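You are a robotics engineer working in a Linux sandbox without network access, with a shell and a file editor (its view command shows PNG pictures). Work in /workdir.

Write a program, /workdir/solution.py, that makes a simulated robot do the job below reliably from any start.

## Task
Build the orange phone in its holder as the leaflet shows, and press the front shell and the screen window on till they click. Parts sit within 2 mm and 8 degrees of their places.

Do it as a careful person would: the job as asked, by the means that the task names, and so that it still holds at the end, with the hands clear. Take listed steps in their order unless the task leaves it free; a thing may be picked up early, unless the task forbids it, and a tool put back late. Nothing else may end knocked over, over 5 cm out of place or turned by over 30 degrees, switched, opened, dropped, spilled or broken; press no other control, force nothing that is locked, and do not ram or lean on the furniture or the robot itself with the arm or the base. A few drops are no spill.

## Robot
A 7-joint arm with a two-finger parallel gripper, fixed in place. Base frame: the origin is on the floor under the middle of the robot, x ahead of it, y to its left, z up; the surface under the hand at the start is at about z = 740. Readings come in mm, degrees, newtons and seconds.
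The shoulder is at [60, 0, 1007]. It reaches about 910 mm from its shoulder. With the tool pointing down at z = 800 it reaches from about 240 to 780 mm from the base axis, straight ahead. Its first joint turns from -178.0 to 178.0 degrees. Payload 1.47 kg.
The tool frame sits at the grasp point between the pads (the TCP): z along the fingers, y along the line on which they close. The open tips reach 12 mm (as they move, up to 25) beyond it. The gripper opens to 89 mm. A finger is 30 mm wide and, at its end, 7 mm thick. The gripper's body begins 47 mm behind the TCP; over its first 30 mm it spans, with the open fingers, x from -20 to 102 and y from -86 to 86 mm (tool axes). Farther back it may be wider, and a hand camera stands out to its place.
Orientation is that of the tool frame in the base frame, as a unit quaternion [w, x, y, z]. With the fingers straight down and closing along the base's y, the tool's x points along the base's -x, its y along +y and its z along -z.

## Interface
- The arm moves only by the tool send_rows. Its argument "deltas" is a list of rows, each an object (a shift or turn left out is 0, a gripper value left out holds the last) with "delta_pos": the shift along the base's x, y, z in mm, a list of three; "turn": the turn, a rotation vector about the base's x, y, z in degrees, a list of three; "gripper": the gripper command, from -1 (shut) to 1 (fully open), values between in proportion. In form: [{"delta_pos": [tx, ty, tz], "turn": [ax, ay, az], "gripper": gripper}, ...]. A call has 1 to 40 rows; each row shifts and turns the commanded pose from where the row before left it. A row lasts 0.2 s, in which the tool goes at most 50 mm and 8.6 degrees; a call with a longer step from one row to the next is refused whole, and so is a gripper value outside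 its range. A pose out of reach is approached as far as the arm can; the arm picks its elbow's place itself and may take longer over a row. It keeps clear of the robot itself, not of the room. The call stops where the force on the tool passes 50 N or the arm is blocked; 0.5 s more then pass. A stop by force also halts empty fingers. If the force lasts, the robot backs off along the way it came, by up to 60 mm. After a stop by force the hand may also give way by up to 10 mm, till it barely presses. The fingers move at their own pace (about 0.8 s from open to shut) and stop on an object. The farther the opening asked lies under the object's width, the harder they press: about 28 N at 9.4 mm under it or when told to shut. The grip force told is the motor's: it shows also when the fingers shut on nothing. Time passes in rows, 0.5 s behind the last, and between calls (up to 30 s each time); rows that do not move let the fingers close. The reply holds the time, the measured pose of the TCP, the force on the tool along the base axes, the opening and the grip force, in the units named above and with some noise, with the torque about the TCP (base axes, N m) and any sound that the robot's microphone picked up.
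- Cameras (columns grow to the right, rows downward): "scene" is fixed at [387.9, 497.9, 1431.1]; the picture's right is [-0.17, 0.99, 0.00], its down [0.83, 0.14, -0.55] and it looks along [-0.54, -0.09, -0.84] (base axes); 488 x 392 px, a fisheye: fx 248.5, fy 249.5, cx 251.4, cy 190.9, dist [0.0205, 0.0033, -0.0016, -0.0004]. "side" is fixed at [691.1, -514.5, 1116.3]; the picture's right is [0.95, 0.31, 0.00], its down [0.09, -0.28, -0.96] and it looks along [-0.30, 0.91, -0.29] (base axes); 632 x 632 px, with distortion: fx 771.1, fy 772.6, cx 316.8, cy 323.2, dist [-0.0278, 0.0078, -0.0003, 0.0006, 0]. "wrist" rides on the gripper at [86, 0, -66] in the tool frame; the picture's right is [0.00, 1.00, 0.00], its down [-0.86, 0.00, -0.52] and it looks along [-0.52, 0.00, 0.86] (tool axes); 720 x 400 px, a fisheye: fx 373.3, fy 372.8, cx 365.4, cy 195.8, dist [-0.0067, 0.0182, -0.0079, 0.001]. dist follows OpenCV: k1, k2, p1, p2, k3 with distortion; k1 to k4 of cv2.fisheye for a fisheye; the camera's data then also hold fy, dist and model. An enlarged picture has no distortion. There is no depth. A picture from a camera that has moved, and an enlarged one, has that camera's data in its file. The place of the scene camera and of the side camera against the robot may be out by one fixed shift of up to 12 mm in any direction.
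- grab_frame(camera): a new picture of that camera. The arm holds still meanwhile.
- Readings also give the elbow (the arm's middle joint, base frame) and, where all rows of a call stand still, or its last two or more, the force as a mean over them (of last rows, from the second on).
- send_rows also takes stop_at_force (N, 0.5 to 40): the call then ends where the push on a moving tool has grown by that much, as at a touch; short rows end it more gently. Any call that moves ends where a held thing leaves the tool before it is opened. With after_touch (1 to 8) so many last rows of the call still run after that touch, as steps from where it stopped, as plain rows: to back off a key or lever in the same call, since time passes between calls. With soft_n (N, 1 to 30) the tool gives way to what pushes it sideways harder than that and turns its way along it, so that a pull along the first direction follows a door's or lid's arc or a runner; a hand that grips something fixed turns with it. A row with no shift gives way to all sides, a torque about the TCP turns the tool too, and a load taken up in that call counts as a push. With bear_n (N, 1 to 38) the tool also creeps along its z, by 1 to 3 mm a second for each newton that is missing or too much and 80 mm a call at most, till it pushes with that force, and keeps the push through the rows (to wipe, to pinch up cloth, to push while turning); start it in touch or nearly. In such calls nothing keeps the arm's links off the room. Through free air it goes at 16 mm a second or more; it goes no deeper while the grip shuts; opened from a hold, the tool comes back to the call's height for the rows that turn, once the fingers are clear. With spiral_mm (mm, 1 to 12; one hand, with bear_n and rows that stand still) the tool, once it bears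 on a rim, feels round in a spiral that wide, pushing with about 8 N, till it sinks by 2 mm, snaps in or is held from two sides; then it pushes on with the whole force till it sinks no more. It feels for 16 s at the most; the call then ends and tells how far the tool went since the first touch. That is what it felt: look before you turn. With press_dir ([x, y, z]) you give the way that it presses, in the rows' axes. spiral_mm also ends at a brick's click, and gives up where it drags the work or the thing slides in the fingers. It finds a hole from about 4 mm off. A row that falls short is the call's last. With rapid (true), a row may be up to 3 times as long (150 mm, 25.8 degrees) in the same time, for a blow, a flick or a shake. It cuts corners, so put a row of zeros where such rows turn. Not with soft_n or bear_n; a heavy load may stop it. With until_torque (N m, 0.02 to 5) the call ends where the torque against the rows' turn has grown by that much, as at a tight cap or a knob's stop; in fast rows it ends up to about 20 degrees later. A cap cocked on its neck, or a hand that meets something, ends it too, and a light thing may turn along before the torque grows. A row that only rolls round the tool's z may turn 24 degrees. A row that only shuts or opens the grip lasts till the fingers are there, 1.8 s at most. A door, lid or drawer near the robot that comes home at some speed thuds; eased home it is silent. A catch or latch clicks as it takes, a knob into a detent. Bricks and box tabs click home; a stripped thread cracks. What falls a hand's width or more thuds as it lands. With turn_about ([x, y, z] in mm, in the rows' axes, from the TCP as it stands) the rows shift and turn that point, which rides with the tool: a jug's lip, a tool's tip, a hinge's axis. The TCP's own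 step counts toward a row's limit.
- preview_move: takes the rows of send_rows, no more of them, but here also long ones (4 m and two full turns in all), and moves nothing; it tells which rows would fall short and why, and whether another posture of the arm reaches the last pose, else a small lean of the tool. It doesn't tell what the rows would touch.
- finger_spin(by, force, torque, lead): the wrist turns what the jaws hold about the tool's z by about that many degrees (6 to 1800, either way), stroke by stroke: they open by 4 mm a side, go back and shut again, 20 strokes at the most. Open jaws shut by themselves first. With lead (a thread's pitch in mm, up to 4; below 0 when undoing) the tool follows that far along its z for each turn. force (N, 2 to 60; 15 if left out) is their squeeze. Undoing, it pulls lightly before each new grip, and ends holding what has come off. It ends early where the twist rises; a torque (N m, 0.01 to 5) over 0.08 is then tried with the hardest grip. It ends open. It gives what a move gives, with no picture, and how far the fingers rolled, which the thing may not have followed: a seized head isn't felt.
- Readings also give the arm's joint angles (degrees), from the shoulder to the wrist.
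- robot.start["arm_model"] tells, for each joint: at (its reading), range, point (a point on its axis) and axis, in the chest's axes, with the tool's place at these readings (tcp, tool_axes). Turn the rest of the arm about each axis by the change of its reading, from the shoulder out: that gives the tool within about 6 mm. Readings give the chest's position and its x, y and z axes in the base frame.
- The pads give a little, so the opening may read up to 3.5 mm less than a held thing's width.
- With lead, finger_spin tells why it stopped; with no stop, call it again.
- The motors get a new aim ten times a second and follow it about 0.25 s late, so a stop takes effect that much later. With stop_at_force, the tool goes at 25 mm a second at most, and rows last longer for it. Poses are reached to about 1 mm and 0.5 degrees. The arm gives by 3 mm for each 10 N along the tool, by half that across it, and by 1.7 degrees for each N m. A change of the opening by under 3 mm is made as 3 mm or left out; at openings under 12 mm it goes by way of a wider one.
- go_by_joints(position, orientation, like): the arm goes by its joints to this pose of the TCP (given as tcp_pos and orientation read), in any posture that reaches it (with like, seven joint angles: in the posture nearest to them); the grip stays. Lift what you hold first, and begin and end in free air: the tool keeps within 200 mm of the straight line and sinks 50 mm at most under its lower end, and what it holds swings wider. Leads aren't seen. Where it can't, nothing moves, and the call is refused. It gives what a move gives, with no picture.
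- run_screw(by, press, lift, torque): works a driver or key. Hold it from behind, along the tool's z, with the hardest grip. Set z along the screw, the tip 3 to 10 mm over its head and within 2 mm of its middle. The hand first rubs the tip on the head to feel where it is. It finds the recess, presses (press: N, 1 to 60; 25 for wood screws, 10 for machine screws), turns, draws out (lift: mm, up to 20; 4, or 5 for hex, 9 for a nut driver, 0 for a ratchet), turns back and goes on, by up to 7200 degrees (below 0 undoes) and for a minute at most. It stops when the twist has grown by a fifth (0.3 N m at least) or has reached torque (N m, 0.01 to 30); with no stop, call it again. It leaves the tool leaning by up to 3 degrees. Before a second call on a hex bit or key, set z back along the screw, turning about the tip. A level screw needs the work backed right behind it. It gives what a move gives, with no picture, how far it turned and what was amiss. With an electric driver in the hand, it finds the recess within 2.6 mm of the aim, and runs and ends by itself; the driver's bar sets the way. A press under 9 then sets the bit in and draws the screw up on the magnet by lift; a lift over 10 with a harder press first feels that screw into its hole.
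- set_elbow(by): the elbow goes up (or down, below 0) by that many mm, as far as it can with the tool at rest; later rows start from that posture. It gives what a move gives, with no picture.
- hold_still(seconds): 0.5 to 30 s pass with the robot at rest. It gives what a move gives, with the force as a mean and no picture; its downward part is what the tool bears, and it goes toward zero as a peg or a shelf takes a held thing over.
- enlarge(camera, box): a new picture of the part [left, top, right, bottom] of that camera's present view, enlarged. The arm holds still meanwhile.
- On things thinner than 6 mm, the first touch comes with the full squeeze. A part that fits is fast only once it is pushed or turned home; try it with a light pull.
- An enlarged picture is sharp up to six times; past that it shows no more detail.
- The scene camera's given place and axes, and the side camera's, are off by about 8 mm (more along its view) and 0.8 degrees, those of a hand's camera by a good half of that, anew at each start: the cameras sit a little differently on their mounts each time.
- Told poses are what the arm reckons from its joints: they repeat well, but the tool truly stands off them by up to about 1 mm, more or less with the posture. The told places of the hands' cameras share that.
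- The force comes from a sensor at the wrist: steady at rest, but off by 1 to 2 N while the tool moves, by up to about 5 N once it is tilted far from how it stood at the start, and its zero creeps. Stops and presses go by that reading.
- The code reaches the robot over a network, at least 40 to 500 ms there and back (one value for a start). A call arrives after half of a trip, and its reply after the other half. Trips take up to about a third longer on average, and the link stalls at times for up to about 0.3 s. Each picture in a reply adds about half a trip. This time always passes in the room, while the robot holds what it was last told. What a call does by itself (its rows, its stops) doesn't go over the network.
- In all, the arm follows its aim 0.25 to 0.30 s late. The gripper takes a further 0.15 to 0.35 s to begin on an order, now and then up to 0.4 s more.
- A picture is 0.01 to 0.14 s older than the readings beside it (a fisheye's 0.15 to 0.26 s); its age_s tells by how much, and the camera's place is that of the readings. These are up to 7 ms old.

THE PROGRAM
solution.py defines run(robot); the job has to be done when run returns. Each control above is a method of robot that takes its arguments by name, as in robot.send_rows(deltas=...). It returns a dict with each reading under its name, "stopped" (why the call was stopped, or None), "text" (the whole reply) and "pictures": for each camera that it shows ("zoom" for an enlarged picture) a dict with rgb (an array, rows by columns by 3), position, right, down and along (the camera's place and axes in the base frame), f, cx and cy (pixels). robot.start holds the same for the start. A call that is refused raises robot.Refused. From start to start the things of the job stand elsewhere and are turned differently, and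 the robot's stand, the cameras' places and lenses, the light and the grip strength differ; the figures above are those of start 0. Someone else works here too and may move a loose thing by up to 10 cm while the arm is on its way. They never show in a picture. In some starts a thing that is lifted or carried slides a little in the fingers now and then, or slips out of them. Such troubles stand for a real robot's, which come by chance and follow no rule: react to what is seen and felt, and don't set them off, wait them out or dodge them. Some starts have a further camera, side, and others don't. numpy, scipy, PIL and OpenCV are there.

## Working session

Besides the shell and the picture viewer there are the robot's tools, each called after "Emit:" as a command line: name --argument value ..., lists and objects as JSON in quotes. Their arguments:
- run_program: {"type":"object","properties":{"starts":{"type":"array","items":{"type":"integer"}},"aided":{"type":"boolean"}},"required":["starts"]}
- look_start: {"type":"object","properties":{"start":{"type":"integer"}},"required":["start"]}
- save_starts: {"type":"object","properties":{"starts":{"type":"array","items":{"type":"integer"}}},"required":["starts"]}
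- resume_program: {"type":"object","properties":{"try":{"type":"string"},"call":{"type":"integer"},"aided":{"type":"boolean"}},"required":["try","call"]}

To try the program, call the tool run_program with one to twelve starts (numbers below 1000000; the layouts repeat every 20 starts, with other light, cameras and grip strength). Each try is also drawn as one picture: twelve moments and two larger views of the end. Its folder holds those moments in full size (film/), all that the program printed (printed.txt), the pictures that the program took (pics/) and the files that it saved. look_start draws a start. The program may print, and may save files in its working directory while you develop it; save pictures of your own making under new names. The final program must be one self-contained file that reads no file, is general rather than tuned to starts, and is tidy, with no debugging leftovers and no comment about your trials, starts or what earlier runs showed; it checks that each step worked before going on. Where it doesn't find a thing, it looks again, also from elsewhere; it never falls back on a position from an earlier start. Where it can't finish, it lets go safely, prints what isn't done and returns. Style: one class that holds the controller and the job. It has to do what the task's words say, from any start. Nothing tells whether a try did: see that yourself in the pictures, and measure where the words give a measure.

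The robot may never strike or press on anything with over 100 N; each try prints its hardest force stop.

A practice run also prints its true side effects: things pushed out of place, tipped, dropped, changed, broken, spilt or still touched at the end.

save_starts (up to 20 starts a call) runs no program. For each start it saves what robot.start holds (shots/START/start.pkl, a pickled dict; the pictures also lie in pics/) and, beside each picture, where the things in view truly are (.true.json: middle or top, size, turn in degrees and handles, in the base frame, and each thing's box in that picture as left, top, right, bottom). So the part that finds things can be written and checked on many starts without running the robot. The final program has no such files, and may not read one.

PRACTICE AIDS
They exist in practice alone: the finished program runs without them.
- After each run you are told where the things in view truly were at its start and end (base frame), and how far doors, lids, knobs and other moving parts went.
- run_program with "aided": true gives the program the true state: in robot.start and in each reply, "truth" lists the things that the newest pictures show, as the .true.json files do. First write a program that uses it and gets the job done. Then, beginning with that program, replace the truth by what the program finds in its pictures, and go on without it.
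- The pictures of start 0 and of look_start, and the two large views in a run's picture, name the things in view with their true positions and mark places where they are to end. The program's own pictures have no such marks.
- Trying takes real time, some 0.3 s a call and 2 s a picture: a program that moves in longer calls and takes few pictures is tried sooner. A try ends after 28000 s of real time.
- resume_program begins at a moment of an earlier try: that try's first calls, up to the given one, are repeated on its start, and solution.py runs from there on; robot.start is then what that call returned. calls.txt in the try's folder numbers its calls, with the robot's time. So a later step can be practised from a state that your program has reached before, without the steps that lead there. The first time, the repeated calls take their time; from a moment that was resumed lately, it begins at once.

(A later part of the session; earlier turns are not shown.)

```bash
cd /workdir && ls && ls src && wc -l src/*.py && cat f.sh rl.sh lg.sh src/mkf.sh src/mk.sh
```

```text
Ms.pkl
__pycache__
cal1.py
colours.py
ev.py
f.sh
fl.py
geo.py
geo2.py
geo3.py
he17.npy
he5.npy
lg.sh
lib_explore.py
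meas.py
mos.py
mos2.py
obl.py
obl2.py
pics
plan.py
rc.py
rl.sh
runs
sheet.py
shots
sm.py
sm2.py
solution.py
src
start0
t_arr.py
t_arr2.py
t_arr3.py
t_ask.py
t_board.py
t_cal.py
t_cell.py
t_diff.py
t_foot.py
t_moved.py
t_nov.py
t_rec.py
t_sc.py
t_slide.py
t_slope.py
t_veil.py
t_win.py
tab.py
tab2.py
v
vf.py
vis.py
vs.py
a_head.024
a_head.025
a_head.027
a_head.028
a_head.030
a_head.032
a_head.py
b_core.024
b_core.025
b_core.027
b_core.028
b_core.030
b_core.032
b_core.py
c_job.024
c_job.025
c_job.027
c_job.028
c_job.030
c_job.032
c_job.py
e1.py
e10.py
e2.py
e3.py
e4.py
e5.py
e6.py
e7.py
e8.py
e9.py
ed.py
holders.pkl
mk.sh
mkf.sh
t_all.py
t_bench.py
t_body.py
t_drag.py
t_grip.py
t_grip2.py
t_hand.py
t_hand2.py
t_holder.py
t_ik.py
t_kn.py
t_lay.py
t_look.py
t_near.py
t_plan.py
t_rel.py
t_sing.py
t_spot.py
t_sv.py
t_sw.py
t_sweep.py
truth.pkl
z_collect.py
z_dev.025
z_dev.028
z_dev.030
z_dev.032
z_dev.py
z_near.py
z_obl.py
z_touch.py
   671 src/a_head.py
   307 src/b_core.py
   648 src/c_job.py
    85 src/e1.py
     8 src/e10.py
    29 src/e2.py
    88 src/e3.py
    21 src/e4.py
    46 src/e5.py
    57 src/e6.py
    55 src/e7.py
    38 src/e8.py
   129 src/e9.py
     3 src/ed.py
    23 src/t_all.py
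     9 src/t_bench.py
    29 src/t_body.py
    13 src/t_drag.py
    12 src/t_grip.py
    10 src/t_grip2.py
    18 src/t_hand.py
    23 src/t_hand2.py
    13 src/t_holder.py
    29 src/t_ik.py
     7 src/t_kn.py
    18 src/t_lay.py
    18 src/t_look.py
    22 src/t_near.py
    27 src/t_plan.py
    16 src/t_rel.py
    10 src/t_sing.py
    22 src/t_spot.py
     6 src/t_sv.py
    12 src/t_sw.py
    19 src/t_sweep.py
    10 src/z_collect.py
   128 src/z_dev.py
    19 src/z_near.py
    18 src/z_obl.py
    17 src/z_touch.py
  2733 total
#!/bin/bash
./rl.sh $1 "$2" | grep -v "^EXAMINE\|^   touch False" | grep -v "${4:-recognise}" | sed 's/\[-\?0.0 -\?0.0 /[/; s/ proud.*//; s/^ *//' | cut -c1-110 | sed -n "$3"; echo
#!/bin/bash
# recovery lines of a run
grep -v "^      \|state\|fit#\|cand \|^INSPECT\|^RELEASE\|^PICK\|^INSERT\|^CHECK" runs/$1/log.txt | awk '/TRUE/{t=$0; next} {if(t!="" && ($0 ~ /recognise|inspect/)){print t}; t=""; print}' | sed -n "/${2:-TOSS\|RECOVER}/,\$p" | sed 's/\.[0-9][0-9]\]/]/g; s/\(\.[0-9]\)[0-9]/\1/g' | cut -c1-170
#!/bin/bash
# lg.sh run part -> log of that part
awk -v p="$2" '/^ASSEMBLE/{on=(p=="" || index($0,"ASSEMBLE " p)==1)} on' runs/$1/log.txt | sed -E 's/^ +//; s/, / /g; s/-0\.00/0/g; s/0\.00/0/g; s/ +$//'
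#!/bin/bash
cd /workdir/src; { cat a_head.py b_core.py c_job.py; printf '\n\ndef run(robot):\n    PhoneBuilder(robot).build()\n'; } > ../solution.py; python -m py_compile ../solution.py; wc ../solution.py
#!/bin/bash
cd /workdir/src; { cat a_head.py b_core.py c_job.py z_dev.py; echo "$1"; } > ../solution.py; python -m py_compile ../solution.py
```

```bash
cd /workdir && ./f.sh 036_start1203 "TOSS window" 1,40p | cut -c1-260; grep -B8 "passed its limit" runs/036_start120[69]/log.txt | cut -c1-300
```

```text
TOSS window [-12.3 14.5 0] 5.28885567873683
RECOVER window
arrivals#795 ['[-13.2 18]', '[-120.9 -81]']
examine None
examine None
arrivals#803 ['[-115.4 -75]']
examine None
arrivals#807 ['[-119.4 -81]', '[-208.8 -135]']
examine None
examine None
arrivals#815 []
arrivals#819 []
recover False
RECOVER window
arrivals#821 ['[-13.1 18]', '[-120.9 -81]']
examine ('top', '[-14.5 15.7 16][3.5 -15.3 -1]')
RESCUE ('window', 'top') [-14.5 15.7 16][3.5 -15.3 -1] 0
grips [(0, 20, 0, '-2.5'), (0, 32, 0, '-2.5'), (0, 45, 0, '-2.5'), (0, 10, 0, '-2.5'), (-180, 10, 0, '-2.5')]
examine None
arrivals#843 ['[20.2 25]']
examine ('top', '[15.2 24.3 21][0.1 1.8 -0]')
arrivals#849 ['[-115.5 -75]']
examine None
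arrivals#853 ['[-119.5 -81]', '[-208.8 -135]']
examine None
examine None
arrivals#861 []
examine ('top', '[-9.4 23.4 24][27.3 6.8 88]')
arrivals#869 ['[33.2 -1]']
examine None
recover False
=> window False off  picks 1 touches 0 t=1884 real 311
Not fitted: window

runs/036_start1206/log.txt-   examine ('top', '[-48.59 14.14 0.12][0.11 -23.33 1.10]')
runs/036_start1206/log.txt-RESCUE ('shell', 'top') [-48.59 14.14 0.12][0.11 -23.33 1.10] 0
runs/036_start1206/log.txt-      801 send t=1671.1 p=[448.5, -92.9, 936.6] F=[-1.3, 1.0, 0.4] o=88.4 [104, 52, -123, 154, 76, 53, -69]  
runs/036_start1206/log.txt-   grips []
runs/036_start1206/log.txt-      803 send t=1682.7 p=[477.9, -137.6, 798.6] F=[0.3, -0.8, -0.5] o=0.0 [44, 83, -88, 99, 59, 104, 122]  
runs/036_start1206/log.txt-      804 send t=1687.0 p=[478.2, -137.6, 789.4] F=[0.5, -0.5, 0.3] o=0.0  T18 
runs/036_start1206/log.txt-   touch True tip 10.95 proud -6.22
runs/036_start1206/log.txt-      805 send t=1695.6 p=[395.9, -137.4, 775.7] F=[0.7, 0.4, 0.6] o=0.0 [54, 84, -87, 119, 59, 97, 115]  
runs/036_start1206/log.txt:      806 send t=1699.7 p=[362.8, -137.5, 770.8] F=[0.2, -0.3, 0.7] o=0.0 [58, 84, -86, 126, 59, 95, 113] stopped in row 18: the force on the tool passed its limit at 50 N (the readings are from after the stop); the commanded pose is now the measured one 
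--
runs/036_start1209/log.txt-      450 send t=973.7 p=[477.2, 122.4, 768.6] F=[0.3, 0.1, 0.0] o=56.8  T21 
runs/036_start1209/log.txt-   touch True tip -6.68 proud -16.18
runs/036_start1209/log.txt-      451 send t=975.7 p=[477.3, 122.3, 770.8] F=[0.2, 0.0, -0.1] o=56.8   
runs/036_start1209/log.txt-      452 send t=977.6 p=[477.1, 122.3, 770.7] F=[0.4, 0.4, 0.1] o=56.8   
runs/036_start1209/log.txt-      453 send t=979.5 p=[477.3, 122.3, 769.6] F=[0.6, 0.2, 0.2] o=56.8   
runs/036_start1209/log.txt-      454 send t=981.4 p=[476.9, 122.2, 770.7] F=[0.3, 0.3, -0.2] o=56.8   
runs/036_start1209/log.txt-      455 send t=983.2 p=[477.2, 122.1, 769.5] F=[0.3, 0.3, -0.1] o=56.8   
runs/036_start1209/log.txt-      456 send t=985.1 p=[477.2, 122.2, 770.3] F=[0.5, 0.4, 0.1] o=56.8   
runs/036_start1209/log.txt:      457 send t=986.9 p=[477.5, 122.2, 772.5] F=[-1.4, -1.0, 4.0] o=36.0  stopped in row 1: the force on the tool passed its limit at 60 N (the readings are from after the stop); the commanded pose is now the measured one 
```

```bash
cd /workdir/src && sed -n 1,330p c_job.py
```

```text
    def candidates(self, name, views, turns):
        """Poses at which these overview pictures seem to show the part top up, as (score, pose), best first."""
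        yaw, height = yaw_of(self.holder), MAT_TOP if name in UNPROPPED else POST_TOP
        spots = [(likeness - abs((yaw_of(guess) - yaw + 180) % 360 - 180) / 2000, guess, view)
                 for view in views for likeness, guess in spot(view, name, yaw + np.array(turns), height)
                 if self.may_be(name, guess)]
        scored = []
        for likeness, guess, view in sorted(spots, key=lambda item: -item[0])[:24]:
            where, found = fit(view, name, guess, freedom(name, 3, 0, 4), span=1.5, yaws=(-3, 0, 3))
            scored.append((likeness + found / 2, where))
        scored.sort(key=lambda item: -item[0])
        return [(score, where) for i, (score, where) in enumerate(scored)
                if all(distance(where, better) > 8 for _, better in scored[:i])]

    def may_be(self, name, where):
        """Whether the part can lie here: in front of the leaflet, and not where its twin is."""
        twins = [self.place(other) if other in self.fitted else self.loose.get(other)
                 for other in STEPS if other != name and FACES[other] is FACES[name]]
        return ((inverse(self.holder) @ where)[1, 3] < LEAFLET_FOOT + 7
                and all(twin is None or distance(where, twin) > 5 for twin in twins))

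    def take_stock(self):
        """Finds the parts on the mats, with a second round of pictures if need be. Returns whether the work can begin."""
        for places in (LOOKOUTS, SPARE_LOOKOUTS):
            self.overviews += self.survey(places)
            for name in [name for name in STEPS if name not in self.homes]:
                turns = (-5, 0, 5) if places is LOOKOUTS and name not in UNPROPPED else any_turn(name)
                for score, where in self.candidates(name, self.overviews, [0] if is_round(name) else turns)[:1]:
                    if score > .8:
                        self.homes[name] = self.loose[name] = where
            if len(self.homes) == len(STEPS):
                break
        return 'housing' in self.homes

    def inspect(self, name):
        """Measures a part from two places, if it lies as expected. Returns its pose and the last picture, or None."""
        if name not in self.loose:
            return None
        where, eyes, points, top = self.loose[name], [], [], (0, 0, FACES[name][0]['height'])
        for aside, span in ((50, 8), (0, 4)):
            where = self.presented(name, where)
            grip = self.grip(name, where)
            if grip is None:
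                return None
            beside = sorted((where @ grip @ pose((0, side, 0)) for side in {aside, -aside}),
                            key=lambda tool: distance(tool, self.holder))
            tools = [shifted(tool, (0, 0, lift)) for tool in beside for lift in (20, 35, 50)]
            if not any(self.travel(tool, opening=89) for tool in tools if self.reaches(tool)):
                return None
            view = self.photo(self.corners(name, where), 14)
            if is_small(name):
                where, found = fit(view, name, where, freedom(name, 5, 0, 5), view['fingers'], span, (-8, -4, 0, 4, 8))
            else:
                where, found = fit_loosely(view, name, where, view['fingers'], span, (-8, -4, 0, 4, 8))
            if found < .4:
                return None
            eyes.append(view['camera'][:3, 3])
            points.append(apply(where, top))
        off = crossing(eyes, points) - points[-1]
        return (shifted(where, off / 2), view) if -5 < where[2, 3] + off[2] - self.loose[name][2, 3] < 4 else None

    def place(self, name):
        """Where the holder or a fitted part is."""
        return self.holder if name == 'holder' else self.seat(name) @ self.fitted[name]

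    def seat(self, name):
        base, place, _ = STEPS[name]
        return self.place(base) @ pose(place)

    def built(self, without):
        """The holder and what is in it, as solids."""
        return [(self.place(name), blocks_of(name)) for name in ['holder', *self.fitted] if name != without]

    def solids(self, view, without):
        """What may hide a thing in the holder from the camera."""
        return view['fingers'] + self.built(without)

    def see_base(self, name, where):
        """Measures the holder and what the part goes on, with the part at `where`. Returns the picture, or None."""
        view = self.photo(self.corners(name, self.seat(name)), 70)
        base, part = STEPS[name][0], [(where, blocks_of(name))]
        holder, found = fit(view, 'holder', self.holder, freedom('holder', 2, 1, 1), self.solids(view, 'holder') + part, 2.5)
        if found < .5:
            return None
        self.holder = holder
        if name not in PLAY:
            seen, found = fit(view, MARKS.get(base, base), self.place(base), freedom(base, 1, 0, .5),
                              self.solids(view, base) + part, 1)
            if found > (.7 if base in MARKS else .5):
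                self.note(base, seen)
        return view

    def note(self, name, where):
        """Records where a fitted part sits, within the play that it has."""
        offset, (shift, turn) = inverse(self.seat(name)) @ where, PLAY.get(name, (2, 8))
        self.fitted[name] = pose((*offset[:2, 3].clip(-shift, shift), 0), (0, 0, yaw_of(offset).clip(-turn, turn)))
        self.loose.pop(name, None)

    def see_held(self, name):
        """Measures how the part sits in the fingers."""
        view = self.photo(self.corners(name, self.tool() @ self.held))
        where, found = fit(view, name, view['tool'] @ self.held, freedom(name, 3, 0, 3 * (not is_small(name))), view['fingers'], 4)
        if not is_small(name):
            slid, found_slid = fit(view, name, where, freedom(name, 5, 5, 5, 8), view['fingers'], 2)
            change = inverse(where) @ slid
            if found_slid > found + .12 and (abs(change[2, 3]) > 2.5 or abs(turn_of(change)).max() > 3):
                where, found = slid, found_slid
        held = inverse(view['tool']) @ where
        if found > .3 and abs(held[1, 3]) < 1.5:
            self.held = held

    # Fitting a part

    def grip(self, name, where):
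        """The tool's pose against the part, such that the arm reaches both the part and its seat."""
        yaws, leans, low, top, width = GRIPS[name]
        for yaw in yaws:
            for lean in leans:
                # The middle of the patch that the pads press on should lie at the middle of the part.
                slope = np.tan(np.radians(lean))
                back = .7 if is_round(name) else (top - low) * (1 / slope - slope) / 3 if lean else 0
                grip = tip_at(apply(pose(turn=(0, 0, yaw)), (0, -back, low)), yaw, lean, width)
                if all(self.reaches(place @ grip, width + 10) for place in (where, shifted(where, (0, 0, 20)), self.seat(name))):
                    return grip
        return None

    def presented(self, name, where):
        """A round part can be taken from any side; this turns its pose till the arm reaches it."""
        poses = (where @ pose(turn=(0, 0, turn)) for turn in TURNS if is_round(name))
        return next((turned for turned in poses if self.grip(name, turned) is not None), where)

    def holds(self):
        return self.held is not None and -2.5 < self.reply['opening'] - self.width < 1.5

    def clear_height(self):
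        """A height at which a part passes over everything on the mats and in the holder."""
        tops = [self.place(name)[2, 3] + max(block[5] for block in blocks_of(name)) for name in self.fitted]
        return max([POST_TOP + 9, *tops]) + 5

    def lift(self, height):
        self.move((shifted(self.aim, (0, 0, 3)), 1.5), (shifted(self.aim, (0, 0, max(5, height))), 6), settle=4)

    def pick(self, name, where, view):
        """Feels for the ground beside the part, which tells its height, then takes it. Returns whether it holds it."""
        grip, (_, _, low, _, width) = self.grip(name, where), GRIPS[name]
        if grip is None:
            return False
        self.move((shifted(where @ grip, (0, 0, 16)), 8), opening=max(width + 10, 18), settle=3)
        self.move((shifted(where @ grip, (0, 0, 9)), 4))
        touched, ground = self.touch(low + 22, fast=8), self.fingertip_height()
        gap = where[2, 3] - ground
        if touched and where[2, 2] > .999 and -2.5 < gap < 10:
            lower = gap - (POST_TOP - MAT_TOP) * (gap > 3.5)
            where, _ = fit(view, name, shifted(where, (0, 0, -lower)), freedom(name, 3, 0, 3), view['fingers'], 2)
        goal = where @ grip
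        blocked = ground + .3 - where[2, 3] - low
        if touched and blocked > 1.5 + 2 * (low < 0):
            return False
        self.land(shifted(goal, (0, 0, max(0, blocked) * touched)))
        self.move(opening=max(0, width - 10))
        # The closing fingers centre the part and square it up.
        off = inverse(self.tool()) @ goal
        self.held, self.width = pose(off[:3, 3] * (1, 0, 1), turn_of(off) * (0, 1, 0)) @ inverse(grip), width
        if self.holds():
            self.lift(self.clear_height() - where[2, 3])
        return self.holds()

    def insert(self, name):
        """Carries the part to its seat and sets it down till it goes in. Returns whether it got there."""
        _, place, entry = STEPS[name]
        depth, tip = entry - place[2], TIPPED.get(name, 0)
        dip = SIZES[name][1] / 2 * np.sin(np.radians(abs(tip)))
        down = depth - .8 if depth < 3.2 else 2.5 if name in CLICKING else 1.2

        def above(height, offset=(0, 0)):
            return self.seat(name) @ pose((*offset, height + dip), (tip, 0, 0)) @ inverse(self.held)

        def miss():
            return (inverse(self.seat(name)) @ self.tool() @ self.held)[:3, 3] - (0, 0, dip)

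        del self.loose[name]
        self.see_held(name)
        over = above(self.clear_height() - self.seat(name)[2, 3])
        if not self.holds() or not self.carry(over) or not self.holds():
            return False
        self.see_held(name)
        self.see_base(name, self.tool() @ self.held)
        self.move((above(depth + 4), 4), settle=1)
        levels = []
        for attempt in range(12):
            offset = .12 * max(0, attempt - 2) ** .8 * np.array([np.cos(2.4 * attempt), np.sin(2.4 * attempt)])
            for again in range(5):
                self.move((above(depth + 3, offset), 3), (above(depth + 1.5, offset), .5), settle=1)
                if not self.holds():
                    return False
                if abs(miss()[:2] - offset).max() < .3 + .05 * again:
                    break
            self.touch(1.5 + (1.5 if is_small(name) or name == 'cell' else depth + 1.5))
            if (not is_small(name) or name == 'call keys') and name != 'window' and miss()[2] > down - .5:
                self.rub(np.zeros(3), 1.8)
            levels.append(miss()[2])
            sunk, aside = depth - levels[-1], abs(miss()[:2]).max()
            if name == 'window':
                done = aside < .25 + .02 * attempt
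            elif name in PLAY:
                done = levels[-1] < down and aside < .55 + .1 * attempt or attempt > 2 and aside < .3
            else:
                done = (sunk > .8 or sunk > .25 and aside < .45 or max(levels) - levels[-1] > 1.2 and aside < .6
                        or attempt > (4 if is_small(name) else 1) and aside < .25)
            if done or attempt == 11:
                break
            self.move((shifted(self.aim, (0, 0, max(3, sunk + 2))), 1.5), settle=3)
            if not self.holds():
                break
            self.see_held(name)
            self.see_base(name, self.tool() @ self.held)
        for _ in range(4 * (name in WIDE)):
            sunk = self.place('housing')[2, 3] + 6.3 - self.fingertip_height()
            if sunk < 0:
                break
            self.move((shifted(self.aim, (0, 0, self.tool()[2, 3] - self.aim[2, 3] + sunk + .3)), .7), settle=2)
        return True

    def set_down(self):
        """Lowers what the hand holds till two touches agree that it rests on something."""
        for _ in range(4):
            height = self.fingertip_height() - TABLE
            self.touch(height + 6, fast=max(0, height - 22))
            if self.fingertip_height() - TABLE > height - 1.5:
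                break

    def release(self, room=4):
        """Opens the fingers a little if they hold something, and rises."""
        if self.holds():
            sprung = self.tool()[2, 3] - self.aim[2, 3]
            if sprung > .8:
                self.move((shifted(self.aim, (0, 0, sprung - .4)), 1))
        if self.held is not None and self.reply['opening'] > 1:
            self.move(opening=max(self.reply['opening'] + 1.5 + room, 13))
        self.held = None
        self.move((shifted(self.aim, (0, 0, 4)), 2), (shifted(self.aim, (0, 0, 18)), 7))

    def press(self):
        """Pushes down harder and harder, giving way sideways, till just past the click or to a limit of force."""
        zero = self.force() * (1, 1, 0)
        for _ in range(18):
            push, last = self.force() - zero, self.clicked
            spare = (30 if last else 42) - np.linalg.norm(self.force())
            step = (*np.clip(.3 * push[:2], -1.5, 1.5), -min(2.5, spare / 4))
            if spare < 2 or not self.move((shifted(self.aim, step), .6)) or last:
                break

    def feel(self, tip, point):
        """Comes down on a point from just above it. Returns how far above it the fingertips met something."""
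        self.move((tip, 3), settle=1)
        return self.fingertip_height() - point[2] if self.touch(self.fingertip_height() - point[2] + 4) else -np.inf

    def rub(self, toward, push=1.):
        """With a fingertip on a part, drags it by a shift and then round in a small circle, so that it drops in."""
        start = shifted(self.aim, (0, 0, -push))
        angles = np.linspace(0, 3 * np.pi, 13)
        ring = [toward + .8 * np.array([np.cos(angle), np.sin(angle), 0]) for angle in angles]
        self.move(*[(shifted(start, shift), .7) for shift in (0 * toward, toward, *ring, toward)])

    def see_seated(self, view, name):
        """Fits a part at its seat. Returns its pose and the share of its outline that was found."""
        return fit(view, MARKS.get(name, name), self.seat(name), freedom(name, 3, 0, 5), self.solids(view, name), 3, (-4, 0, 4))

    def check(self, name):
        """Looks at the part in its seat and feels whether it is down; rubs it in or presses it home as needed."""
        point, flat = FEEL_AT.get(name, (0, 0, SIZES[name][2])), name in FELT_FLAT
        looks = [tip_at(point, 0, lean, -2) for lean in (30, 25, 20, 10, 0)]
        look = next((tip for tip in looks if self.reaches(self.seat(name) @ tip)), looks[-1])
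        tip = looks[-1] if flat else look
        for attempt in range(6 if name in CLICKING else 4):
            self.travel(shifted(self.seat(name) @ look, (0, 0, 14)), opening=89)
            view = self.see_base(name, self.seat(name))
            if view is None:
                return False
            if is_small(name):
                view = self.photo(self.corners(name, self.seat(name)), 14)
            where, found = self.see_seated(view, name)
            if found < .4:
                if name not in CLICKING:
                    return False
                where = self.seat(name)
            self.loose[name], aside = where, abs(inverse(self.seat(name)) @ where)[:2, 3].max()
            self.move((shifted(self.seat(name) @ tip, (0, 0, 12)), 4), opening=0, settle=5)
            over = shifted(self.seat(name) @ tip, (0, 0, 7 if name in ('board', 'shell') else 4))
            top = apply(self.seat(name), point) + (0, 0, self.felt_bias * flat)
            proud = self.feel(over, top)
            there = proud > -1.6
            if name in CLICKING and there and proud < 2.4 and not self.clicked:
                self.press()
                proud = self.feel(over, top)
            if name in CLICKING:
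                sits = there and (self.clicked and proud < 1.8 or attempt > 2 and proud < .5 and aside < 1)
            else:
                sits = there and proud < (.85 if flat else .75) and aside < 1.3
            if sits:
                self.note(name, where)
                # The parts that are felt with the fingers upright serve as each other's gauge.
                self.felt_bias += proud * (flat and name not in CLICKING)
            elif there:
                self.rub(self.seat(name)[:3, 3] - where[:3, 3])
            self.move((shifted(self.tool(), (0, 0, 16)), 4))
            if sits or not there:
                return sits
        return False

    # Getting a stray part back

    def note_way(self, start, end):
        """Takes a picture of the stretch that a part is about to be carried over, to find it by if it falls."""
        self.before = self.survey([apply(inverse(self.holder), (start[:3, 3] + end[:3, 3]) / 2)[:2]])

    def relief(self, name, points):
        """The height of whatever, apart from the part itself, stands under these points."""
        heights = np.full(len(points), TABLE)
        levels = [np.c_[points[:, :2], np.full(len(points), level)] for level in (TABLE, MAT_TOP)]
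        for view in self.overviews + self.before:
            pixels = project(view, levels)
            heights[(in_picture(view, pixels, 0) & is_mat(sample(view['image'], pixels))).all(0)] = MAT_TOP
        solids = self.built(name) + [(where, blocks_of(other)) for other, where in self.loose.items() if other != name]
        for other, home in self.homes.items():
            width, length, _ = SIZES[other]
            solids.append((home, [(0, 0, width + 8, length + 8, 0, MAT_TOP - home[2, 3]), (0, 0, .8 * width, .8 * length, 0, 0)]))
        for where, blocks in solids:
            local = apply(inverse(where), points)[:, :2]
```

```bash
cd /workdir/src && sed -n 331,650p c_job.py
```

```text
            for x, y, width, length, _, top in blocks:
                under = (abs(local - (x, y)) < (width / 2 + .3, length / 2 + .3)).all(1)
                heights[under] = np.maximum(heights[under], where[2, 3] + top)
        return heights

    def resting(self, name, where, eye):
        """Slides a pose along the line of sight from an eye to where the part would rest on what is there."""
        top = apply(where, (0, 0, SIZES[name][2]))
        for height in np.arange(HOLDER_TOP + 22, TABLE - 1, -1):
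            point = ground_point(eye, top - eye, height + SIZES[name][2])
            if height <= self.relief(name, point[None])[0]:
                break
        return shifted(where, point - top)

    def examine(self, name, guess, span):
        """Looks at a stray part from above and from beside that. Returns a score, its look and its pose, or None."""
        if not self.may_be(name, guess) or not self.look_down(guess[:3, 3], 170 if is_small(name) else 200):
            return None
        view = self.photo(self.corners(name, guess), 45)
        score, look, where = recognise(view, name, guess, view['fingers'], span)
        if score < (.5 if is_small(name) else .56) or not self.may_be(name, where):
            return None
        top, found = (0, 0, FACES[look][0]['height']), 0
        eyes, points = [view['camera'][:3, 3]], [apply(where, top)]
        tools = [shifted(self.aim, side * self.aim[:3, 1]) for side in (45, -45)]
        if any(self.travel(tool) for tool in tools if self.reaches(tool)):
            view = self.photo(self.corners(name, where), 45)
            other, found = fit(view, look, where, freedom(look, 5, 0, 2), view['fingers'], 3)
            if found > .5:
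                where = shifted(where, crossing([*eyes, view['camera'][:3, 3]], [*points, apply(other, top)]) - points[0])
        on_post = any(distance(where, home) < 4 for home in self.homes.values())
        if on_post and look[1] != 'top' and (min(score, found) < .6 or apply(where, top)[2] < POST_TOP + 1.5):
            return None
        under = underside(look, where)
        if name == 'window' and (under[:, 2] < self.relief(name, under) - 3).mean() > .2:
            return None
        gap = where[2, 3] - self.relief(name, where[None, :3, 3])[0]
        if (abs(gap) < 9 if is_small(name) else -4.5 < gap < 2.5) and where[2, 2] > .996:
            where = pose(where[:3, 3] - (0, 0, gap), (0, 0, yaw_of(where)))
        return score, look, where

    def taken(self, name, where):
        """Whether another part is known to lie at this place."""
        others = {**self.loose, **{other: self.place(other) for other in self.fitted if other not in PLAY}}
        return any((2 * abs(inverse(place) @ where)[:2, 3] < SIZES[other][:2]).all()
                   for other, place in others.items() if other != name)

    def leads(self, name):
        """Guesses at where a stray part is, each with its uncertainty: from its last place, then from new pictures."""
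        if name in self.loose:
            yield from [(self.loose[name], span) for span in ((8, 18) if is_small(name) else (8,))]
        home = self.homes.get(name, self.holder)
        for before in self.before + sorted(self.overviews, key=lambda view: distance(view['camera'], home)):
            if not self.travel(before['tool'], opening=89):
                continue
            view = self.wide_photo()
            eye, height = view['camera'][:3, 3], SIZES[name][2]
            known = [self.corners(other, place) for other in view['fitted'] - before['fitted']
                     for place in (self.homes.get(other, self.place(other)), self.place(other))]
            changes = [pose(point - (0, 0, height), (0, 0, yaw_of(self.holder))) for point in arrivals(before, view, name, known)]
            for guess in [guess for guess in changes if self.may_be(name, guess)][:4 if is_small(name) else 2]:
                yield self.resting(name, guess, eye), 3.5
            for score, guess in self.candidates(name, [view], any_turn(name))[:2]:
                if score > .8 and not self.taken(name, guess) or score > .6 and not is_small(name):
                    yield self.resting(name, guess, eye), 3.5

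    def bench(self, name):
        """Where a stray part is laid down: a large one where it lay at first, a small one where the housing lay."""
        if is_small(name):
            return self.homes['housing'] @ pose((0, -35, 0))
        return self.homes.get(name, self.homes['housing'])

    def on_bench(self, name, where):
        return distance(where, self.bench(name)) < 25

    def map_round(self, name, where):
        """Charts the relief round a stray part."""
        ticks = np.arange(0, 440, CHART_GRAIN)
        corner = where[:2, 3] - 220
        self.chart = corner, np.array([self.relief(name, np.add([(x, y, 0) for y in ticks], (*corner, 0))) for x in ticks])

    def charted(self, points):
        corner, heights = self.chart
        return heights[tuple(np.rint((points[:, :2] - corner) / CHART_GRAIN).astype(int).clip(0, len(heights) - 1).T)]

    def fingers_clear(self, tool, *openings):
        """How far the fingers would have to rise from this pose to be clear of what stands round a stray part."""
        fingers = apply(tool, np.concatenate([finger_points(opening) for opening in openings]))
        return max(0, (self.charted(fingers) + .3 - fingers[:, 2]).max())

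    def free_grips(self, look, where, bite, rolls=False):
        """Ways to take a stray part by at least `bite` mm, as (tool pose against it, width, roll), best first."""
        across, along, top = SIZES[look]
        top = GRIPS[look[0]][3] if look[1] == 'top' else top
        low, options = min(.5, top - 3.5), []
        # The hand may stand more upright than a tilted part; it then bites by the part's lower edge.
        ways = product((20, 32, 45, 10), range(0, 360, 15), (0,) if is_small(look) else (0, -.36, .36),
                       (0,) if where[2, 2] > .995 else (0, .5, .8))
        for lean, yaw, end, upright in [(ROLL_LEAN, 0, 0, 0), *ways] if rolls else ways:
            sine, cosine = abs(np.sin(np.radians(yaw))), abs(np.cos(np.radians(yaw)))
            width = across if is_round(look) else across * cosine + along * sine
            slant = width - (across if is_round(look) or cosine > sine else along)
            if width < 70 and slant < 8:
                pinch = where @ pose(turn=(0, 0, yaw)) @ pose((0, end * (along if cosine > sine else across), 0))
                cant = upright * np.arcsin(pinch[2, 0])
                tool = pinch @ pose(turn=(0, np.degrees(cant), 0)) @ tip_at((0, 0, low - width / 2 * abs(np.sin(cant))), 0, lean, width)
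                rise = self.fingers_clear(tool, width + 1, width + 8)
                if top - low - rise > bite:
                    cost = (2 * max(0, low + rise + FIRM_BITE - top) + .3 * max(1.5, rise) + min(abs(slant), 2)
                            + 3 * abs(end) + 5 * abs(cant) - 5 * (lean == ROLL_LEAN))
                    options.append((round(cost, 1), shifted(tool, (0, 0, rise)), width, lean))
        for _, tool, width, lean in sorted(options, key=lambda option: option[0]):
            if self.reaches(tool, width + 8) and self.reaches(shifted(tool, (0, 0, 30)), width + 8):
                past_tipping = np.clip(1.2 * np.degrees(np.arctan2(along, top)), 65, 88)
                yield inverse(where) @ tool, width, past_tipping * (lean == ROLL_LEAN)

    def settled(self, look, where):
        """The pose in which a part comes to rest from this one, and how much of it has run into something."""
        under = underside(look, where)
        ground = self.charted(under)
        bumps = ground > under[:, 2] + 1.8
        plane = np.c_[np.ones(len(under)), under[:, :2] - where[:2, 3]]
        height, *slope = linprog((1, 0, 0), -plane, -np.where(bumps, TABLE, ground), bounds=[(0, None), (-.6, .6), (-.6, .6)]).x
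        tilt = np.degrees(np.arctan((slope[1], -slope[0], 0))) * (not is_small(look))
        return pose((*where[:2, 3], height), tilt) @ pose(turn=(0, 0, yaw_of(where))), bumps.sum()

    def slides(self, look, where):
        """Ways along the ground to where a stray part can be taken, each a list of poses, best first."""
        corners = self.corners(look, inverse(self.holder) @ where)
        forward = corners[:, 1].max() + SIZES['holder'][1] / 2 + 5
        if not is_small(look) and corners[:, 2].min() < TABLE + 3 - HOLDER_TOP and forward > 3:
            # Wedged between the holder and a mat, a large part has to go to the open table in front.
            yield [shifted(where, self.holder[:3, :2] @ shift)
                   for shift in ((0, 0), (0, -forward), (-corners[:, 0].mean() / 2, -forward))]
        start, leaning = self.settled(look, where if is_small(look) else shifted(where, (0, 0, 1.5)))
        rear = max(LEAFLET_FOOT - max(SIZES[look]) / 2 - 5, (inverse(self.holder) @ start)[1, 3] + 1)
        ways, seen = [((0, 0), [start])], {(0, 0)}
        for cell, way in islice(ways, 700):
            if len(way) > 2 and all(any(self.free_grips(look, place, FIRM_BITE)) for place in way[:-3:-1]):
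                yield way
                continue
            for step in ((0, -1), (1, 0), (-1, 0), (0, 1)):
                beside = tuple(np.add(cell, step))
                if beside not in seen:
                    place, bumps = self.settled(look, shifted(way[-1], 4 * self.holder[:3, :2] @ step))
                    drop = (start if is_small(look) else way[-1])[2, 3] - place[2, 3]
                    if (bumps <= leaning and drop < 2.5 and place[2, 3] < start[2, 3] + 3
                            and MATS_FRONT < (inverse(self.holder) @ place)[1, 3] < rear):
                        seen.add(beside)
                        ways.append((beside, [*way, place]))

    def drag(self, look, where, skip):
        """Slides a stray part under a fingertip to where it can be taken. Returns whether it found a way to."""
        top = (0, 0, SIZES[look][2])
        tips = [tip_at(apply(where, top), yaw_of(self.holder) + turn, lean, -2) for lean in (30, 45, 58, 15) for turn in TURNS]
        ways = list(islice(self.slides(look, where), 3))
        for way in ways[skip:] + ways[:skip]:
            shifts = [apply(place, top) - apply(way[0], top) for place in way]
            for tip in tips:
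                tools = [shifted(tip, shift) for shift in shifts]
                if (not any(self.fingers_clear(tool, -2) for tool in tools)
                        and all(self.reaches(tool, 0) for tool in (tip, tools[-1]))
                        and self.travel(shifted(tip, (0, 0, 9)), opening=0)):
                    if self.touch(14, fast=4):
                        start = self.aim
                        self.move(*[(shifted(start, shift), 2.1) for shift in shifts], settle=2, bear_n=4, press_dir=[0, 0, -1])
                        self.aim, self.loose[look[0]] = self.tool(), way[-1]
                    self.release()
                    return True
        return False

    def handy(self, look, where):
        """Whether a part that lies about like this can be taken to its seat or, if it isn't top up, rolled over."""
        places = [where @ pose(turn=(0, 0, yaw)) for yaw in (-12, 12)]
        if look[1] == 'top':
            return all(self.grip(look[0], place) is not None for place in places)
        return all(self.reaches(place @ tip_at((0, 0, height), 0, ROLL_LEAN, 20), 28) for place in places for height in (0, 30))

    def laying(self, look, grip, roll, any_way):
        """The tool's pose for laying a stray part on the bench so that it is handy, or else in `any_way`, or None."""
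        tools = []
        for turn in TURNS:
            where = self.bench(look[0]) @ pose(turn=(0, 0, turn))
            tool = where @ pose((0, 0, 3), (-roll, 0, 0)) @ grip
            if self.reaches(tool) and self.reaches(shifted(tool, (0, 0, 30))):
                if self.handy(look, where):
                    return tool
                tools.append(tool)
        return tools[0] if tools and any_way else None

    def rescue(self, look, where, skip):
        """Takes a stray part to the bench, or rolls it over if it lies there already. Returns whether it found a way to.

        `skip` counts the tries that didn't get it away; sliding and gripping then take turns, each time in another way.
        """
        name, top = look[0], SIZES[look][2]
        self.loose[name] = where
        self.shaken |= distance(where, self.holder) < 100
        self.note_way(where, self.bench(name))
        self.map_round(name, where)
        rolls = look[1] != 'top' and self.on_bench(name, where)
        if rolls and is_round(look):
            where = next((place for turn in TURNS for place in [where @ pose(turn=(0, 0, turn))] if self.handy(look, place)), where)
        any_way = rolls or not self.on_bench(name, where)
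        options = list(islice(((grip, width, goal) for grip, width, roll in islice(self.free_grips(look, where, .5, rolls), 20)
                               for goal in [self.laying(look, grip, roll, any_way)] if goal is not None), 5))
        drags = skip % 2 == 0 if skip else not any(self.free_grips(look, where, FIRM_BITE))
        if (drags or not options) and self.drag(look, where, skip // 2):
            return True
        for grip, width, goal in (options[skip // 2:] + options[:skip // 2])[:3]:
            if not all(self.travel(shifted(where @ grip, (0, 0, height)), opening=max(width + 7, 14)) for height in (45, top + 8)):
                continue
            self.touch(top + 10.5, fast=5)
            if self.fingertip_height() > self.corners(look, where)[:, 2].max() - .5:
                continue
            # The fingers grow a little longer as they close.
            lowest = self.tool()[2, 3] + .4 + max(0, finger_reach(width) - finger_reach(width + 7))
            self.land(shifted(where @ grip, (0, 0, lowest - (where @ grip)[2, 3])))
            self.move(opening=max(0, width - 14))
            self.held, self.width = inverse(self.tool()) @ where, self.reply['opening'] + 1
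            if max(1.5, width - 7) < self.reply['opening'] < width + 4:
                self.lift(self.clear_height() + 15 - where[2, 3])
                self.carry(shifted(goal, (0, 0, self.clear_height() + 12 - self.bench(name)[2, 3])))
                del self.loose[name]
                if self.holds():
                    self.set_down()
                    laid = self.tool() @ self.held
                    self.loose[name] = pose((*laid[:2, 3], self.bench(name)[2, 3]), (0, 0, yaw_of(laid)))
            self.release()
            break
        return bool(options)

    def sightings(self, name):
        """Sights of a stray part as (look, pose). Doubtful ones wait till all leads have been followed."""
        doubtful = []
        for score, look, where in filter(None, (self.examine(name, guess, span) for guess, span in self.leads(name))):
            if score > .68:
                yield look, where
            elif not self.taken(name, where):
                doubtful.append((score, look, where))
        yield from (sight[1:] for sight in sorted(doubtful, key=lambda sight: -sight[0]))

    def recover(self, name):
        """Finds a part that isn't where it should be, and seats it or lays it out afresh. Returns whether it did."""
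        checked, moves, stuck, last, sightings = False, 0, 0, None, self.sightings(name)
        for _ in range(10):
            sight = next(sightings, None)
            if sight is None:
                return False
            look, where = sight
            if look[1] == 'top':
                offset = inverse(self.seat(name)) @ where
                if not checked and abs(offset[:3, 3]).max() < 3.5 and abs(yaw_of(offset)) < 12:
                    checked, sightings = True, self.sightings(name)
                    if self.check(name):
                        return True
                    continue
                where = self.presented(name, where)
                if moves and self.on_bench(name, where) and self.grip(name, where) is not None:
                    self.loose[name] = pose((*where[:2, 3], self.bench(name)[2, 3]), (0, 0, yaw_of(where)))
                    return True
            near = 2 if self.on_bench(name, where) else 25
            stuck = stuck + 1 if last is not None and last[0] == look and distance(where, last[1]) < near else 0
            if stuck < 6 and self.rescue(look, where, stuck):
                moves, last, sightings = moves + 1, sight, self.sightings(name)
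        return False

    # The job

    def review(self, cover):
        """Looks over the parts that are about to be covered, and feels them after a mishap. Returns whether all sit."""
        if cover not in COVERED or not self.look_down(self.holder[:3, 3], 200):
            return True
        view = self.photo(self.corners('housing', self.place('housing')))
        for name in [name for name in self.fitted if STEPS[name][0] == COVERED[cover] and name not in PLAY]:
            where, found = self.see_seated(view, name)
            if (self.shaken or found < .4 or distance(where, self.seat(name)) > 1.6) and not self.check(name):
                del self.fitted[name]
                self.recover(name)
                return False
        self.shaken = False
        return True

    def assemble(self, name):
        """One try at bringing a part to its seat. Returns whether the part is seated or at hand for another try."""
        self.clicked = False
        self.note_way(self.loose.get(name, self.holder), self.seat(name))
        sight = self.inspect(name)
        if sight is not None:
            arrived = self.pick(name, *sight) and self.insert(name)
            if self.holds() and not arrived:
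                self.set_down()
            self.release(2 if name in WIDE else 4)
            if arrived and self.check(name):
                return True
        return self.recover(name) or self.recover(name)

    def build(self):
        """Does the job and says what is left undone."""
        try:
            if self.find_holder() and (self.calibrate() or self.calibrate()) and self.take_stock():
                self.finish()
        except self.robot.Refused as refusal:
            print('The robot refused a call:', refusal)
        if self.holds():
            self.set_down()
            self.release()
        self.move((shifted(self.aim, (0, 0, 90)), 15), settle=3)
        if len(self.fitted) < len(STEPS):
            print('Not fitted:', ', '.join(name for name in STEPS if name not in self.fitted))

    def finish(self):
        tries = dict.fromkeys(STEPS, 0)
        while len(self.fitted) < len(STEPS):
            name = next(name for name in STEPS if name not in self.fitted)
            tries[name] += 1
            if tries[name] > ATTEMPTS or self.review(name) and not self.assemble(name):
                break
```

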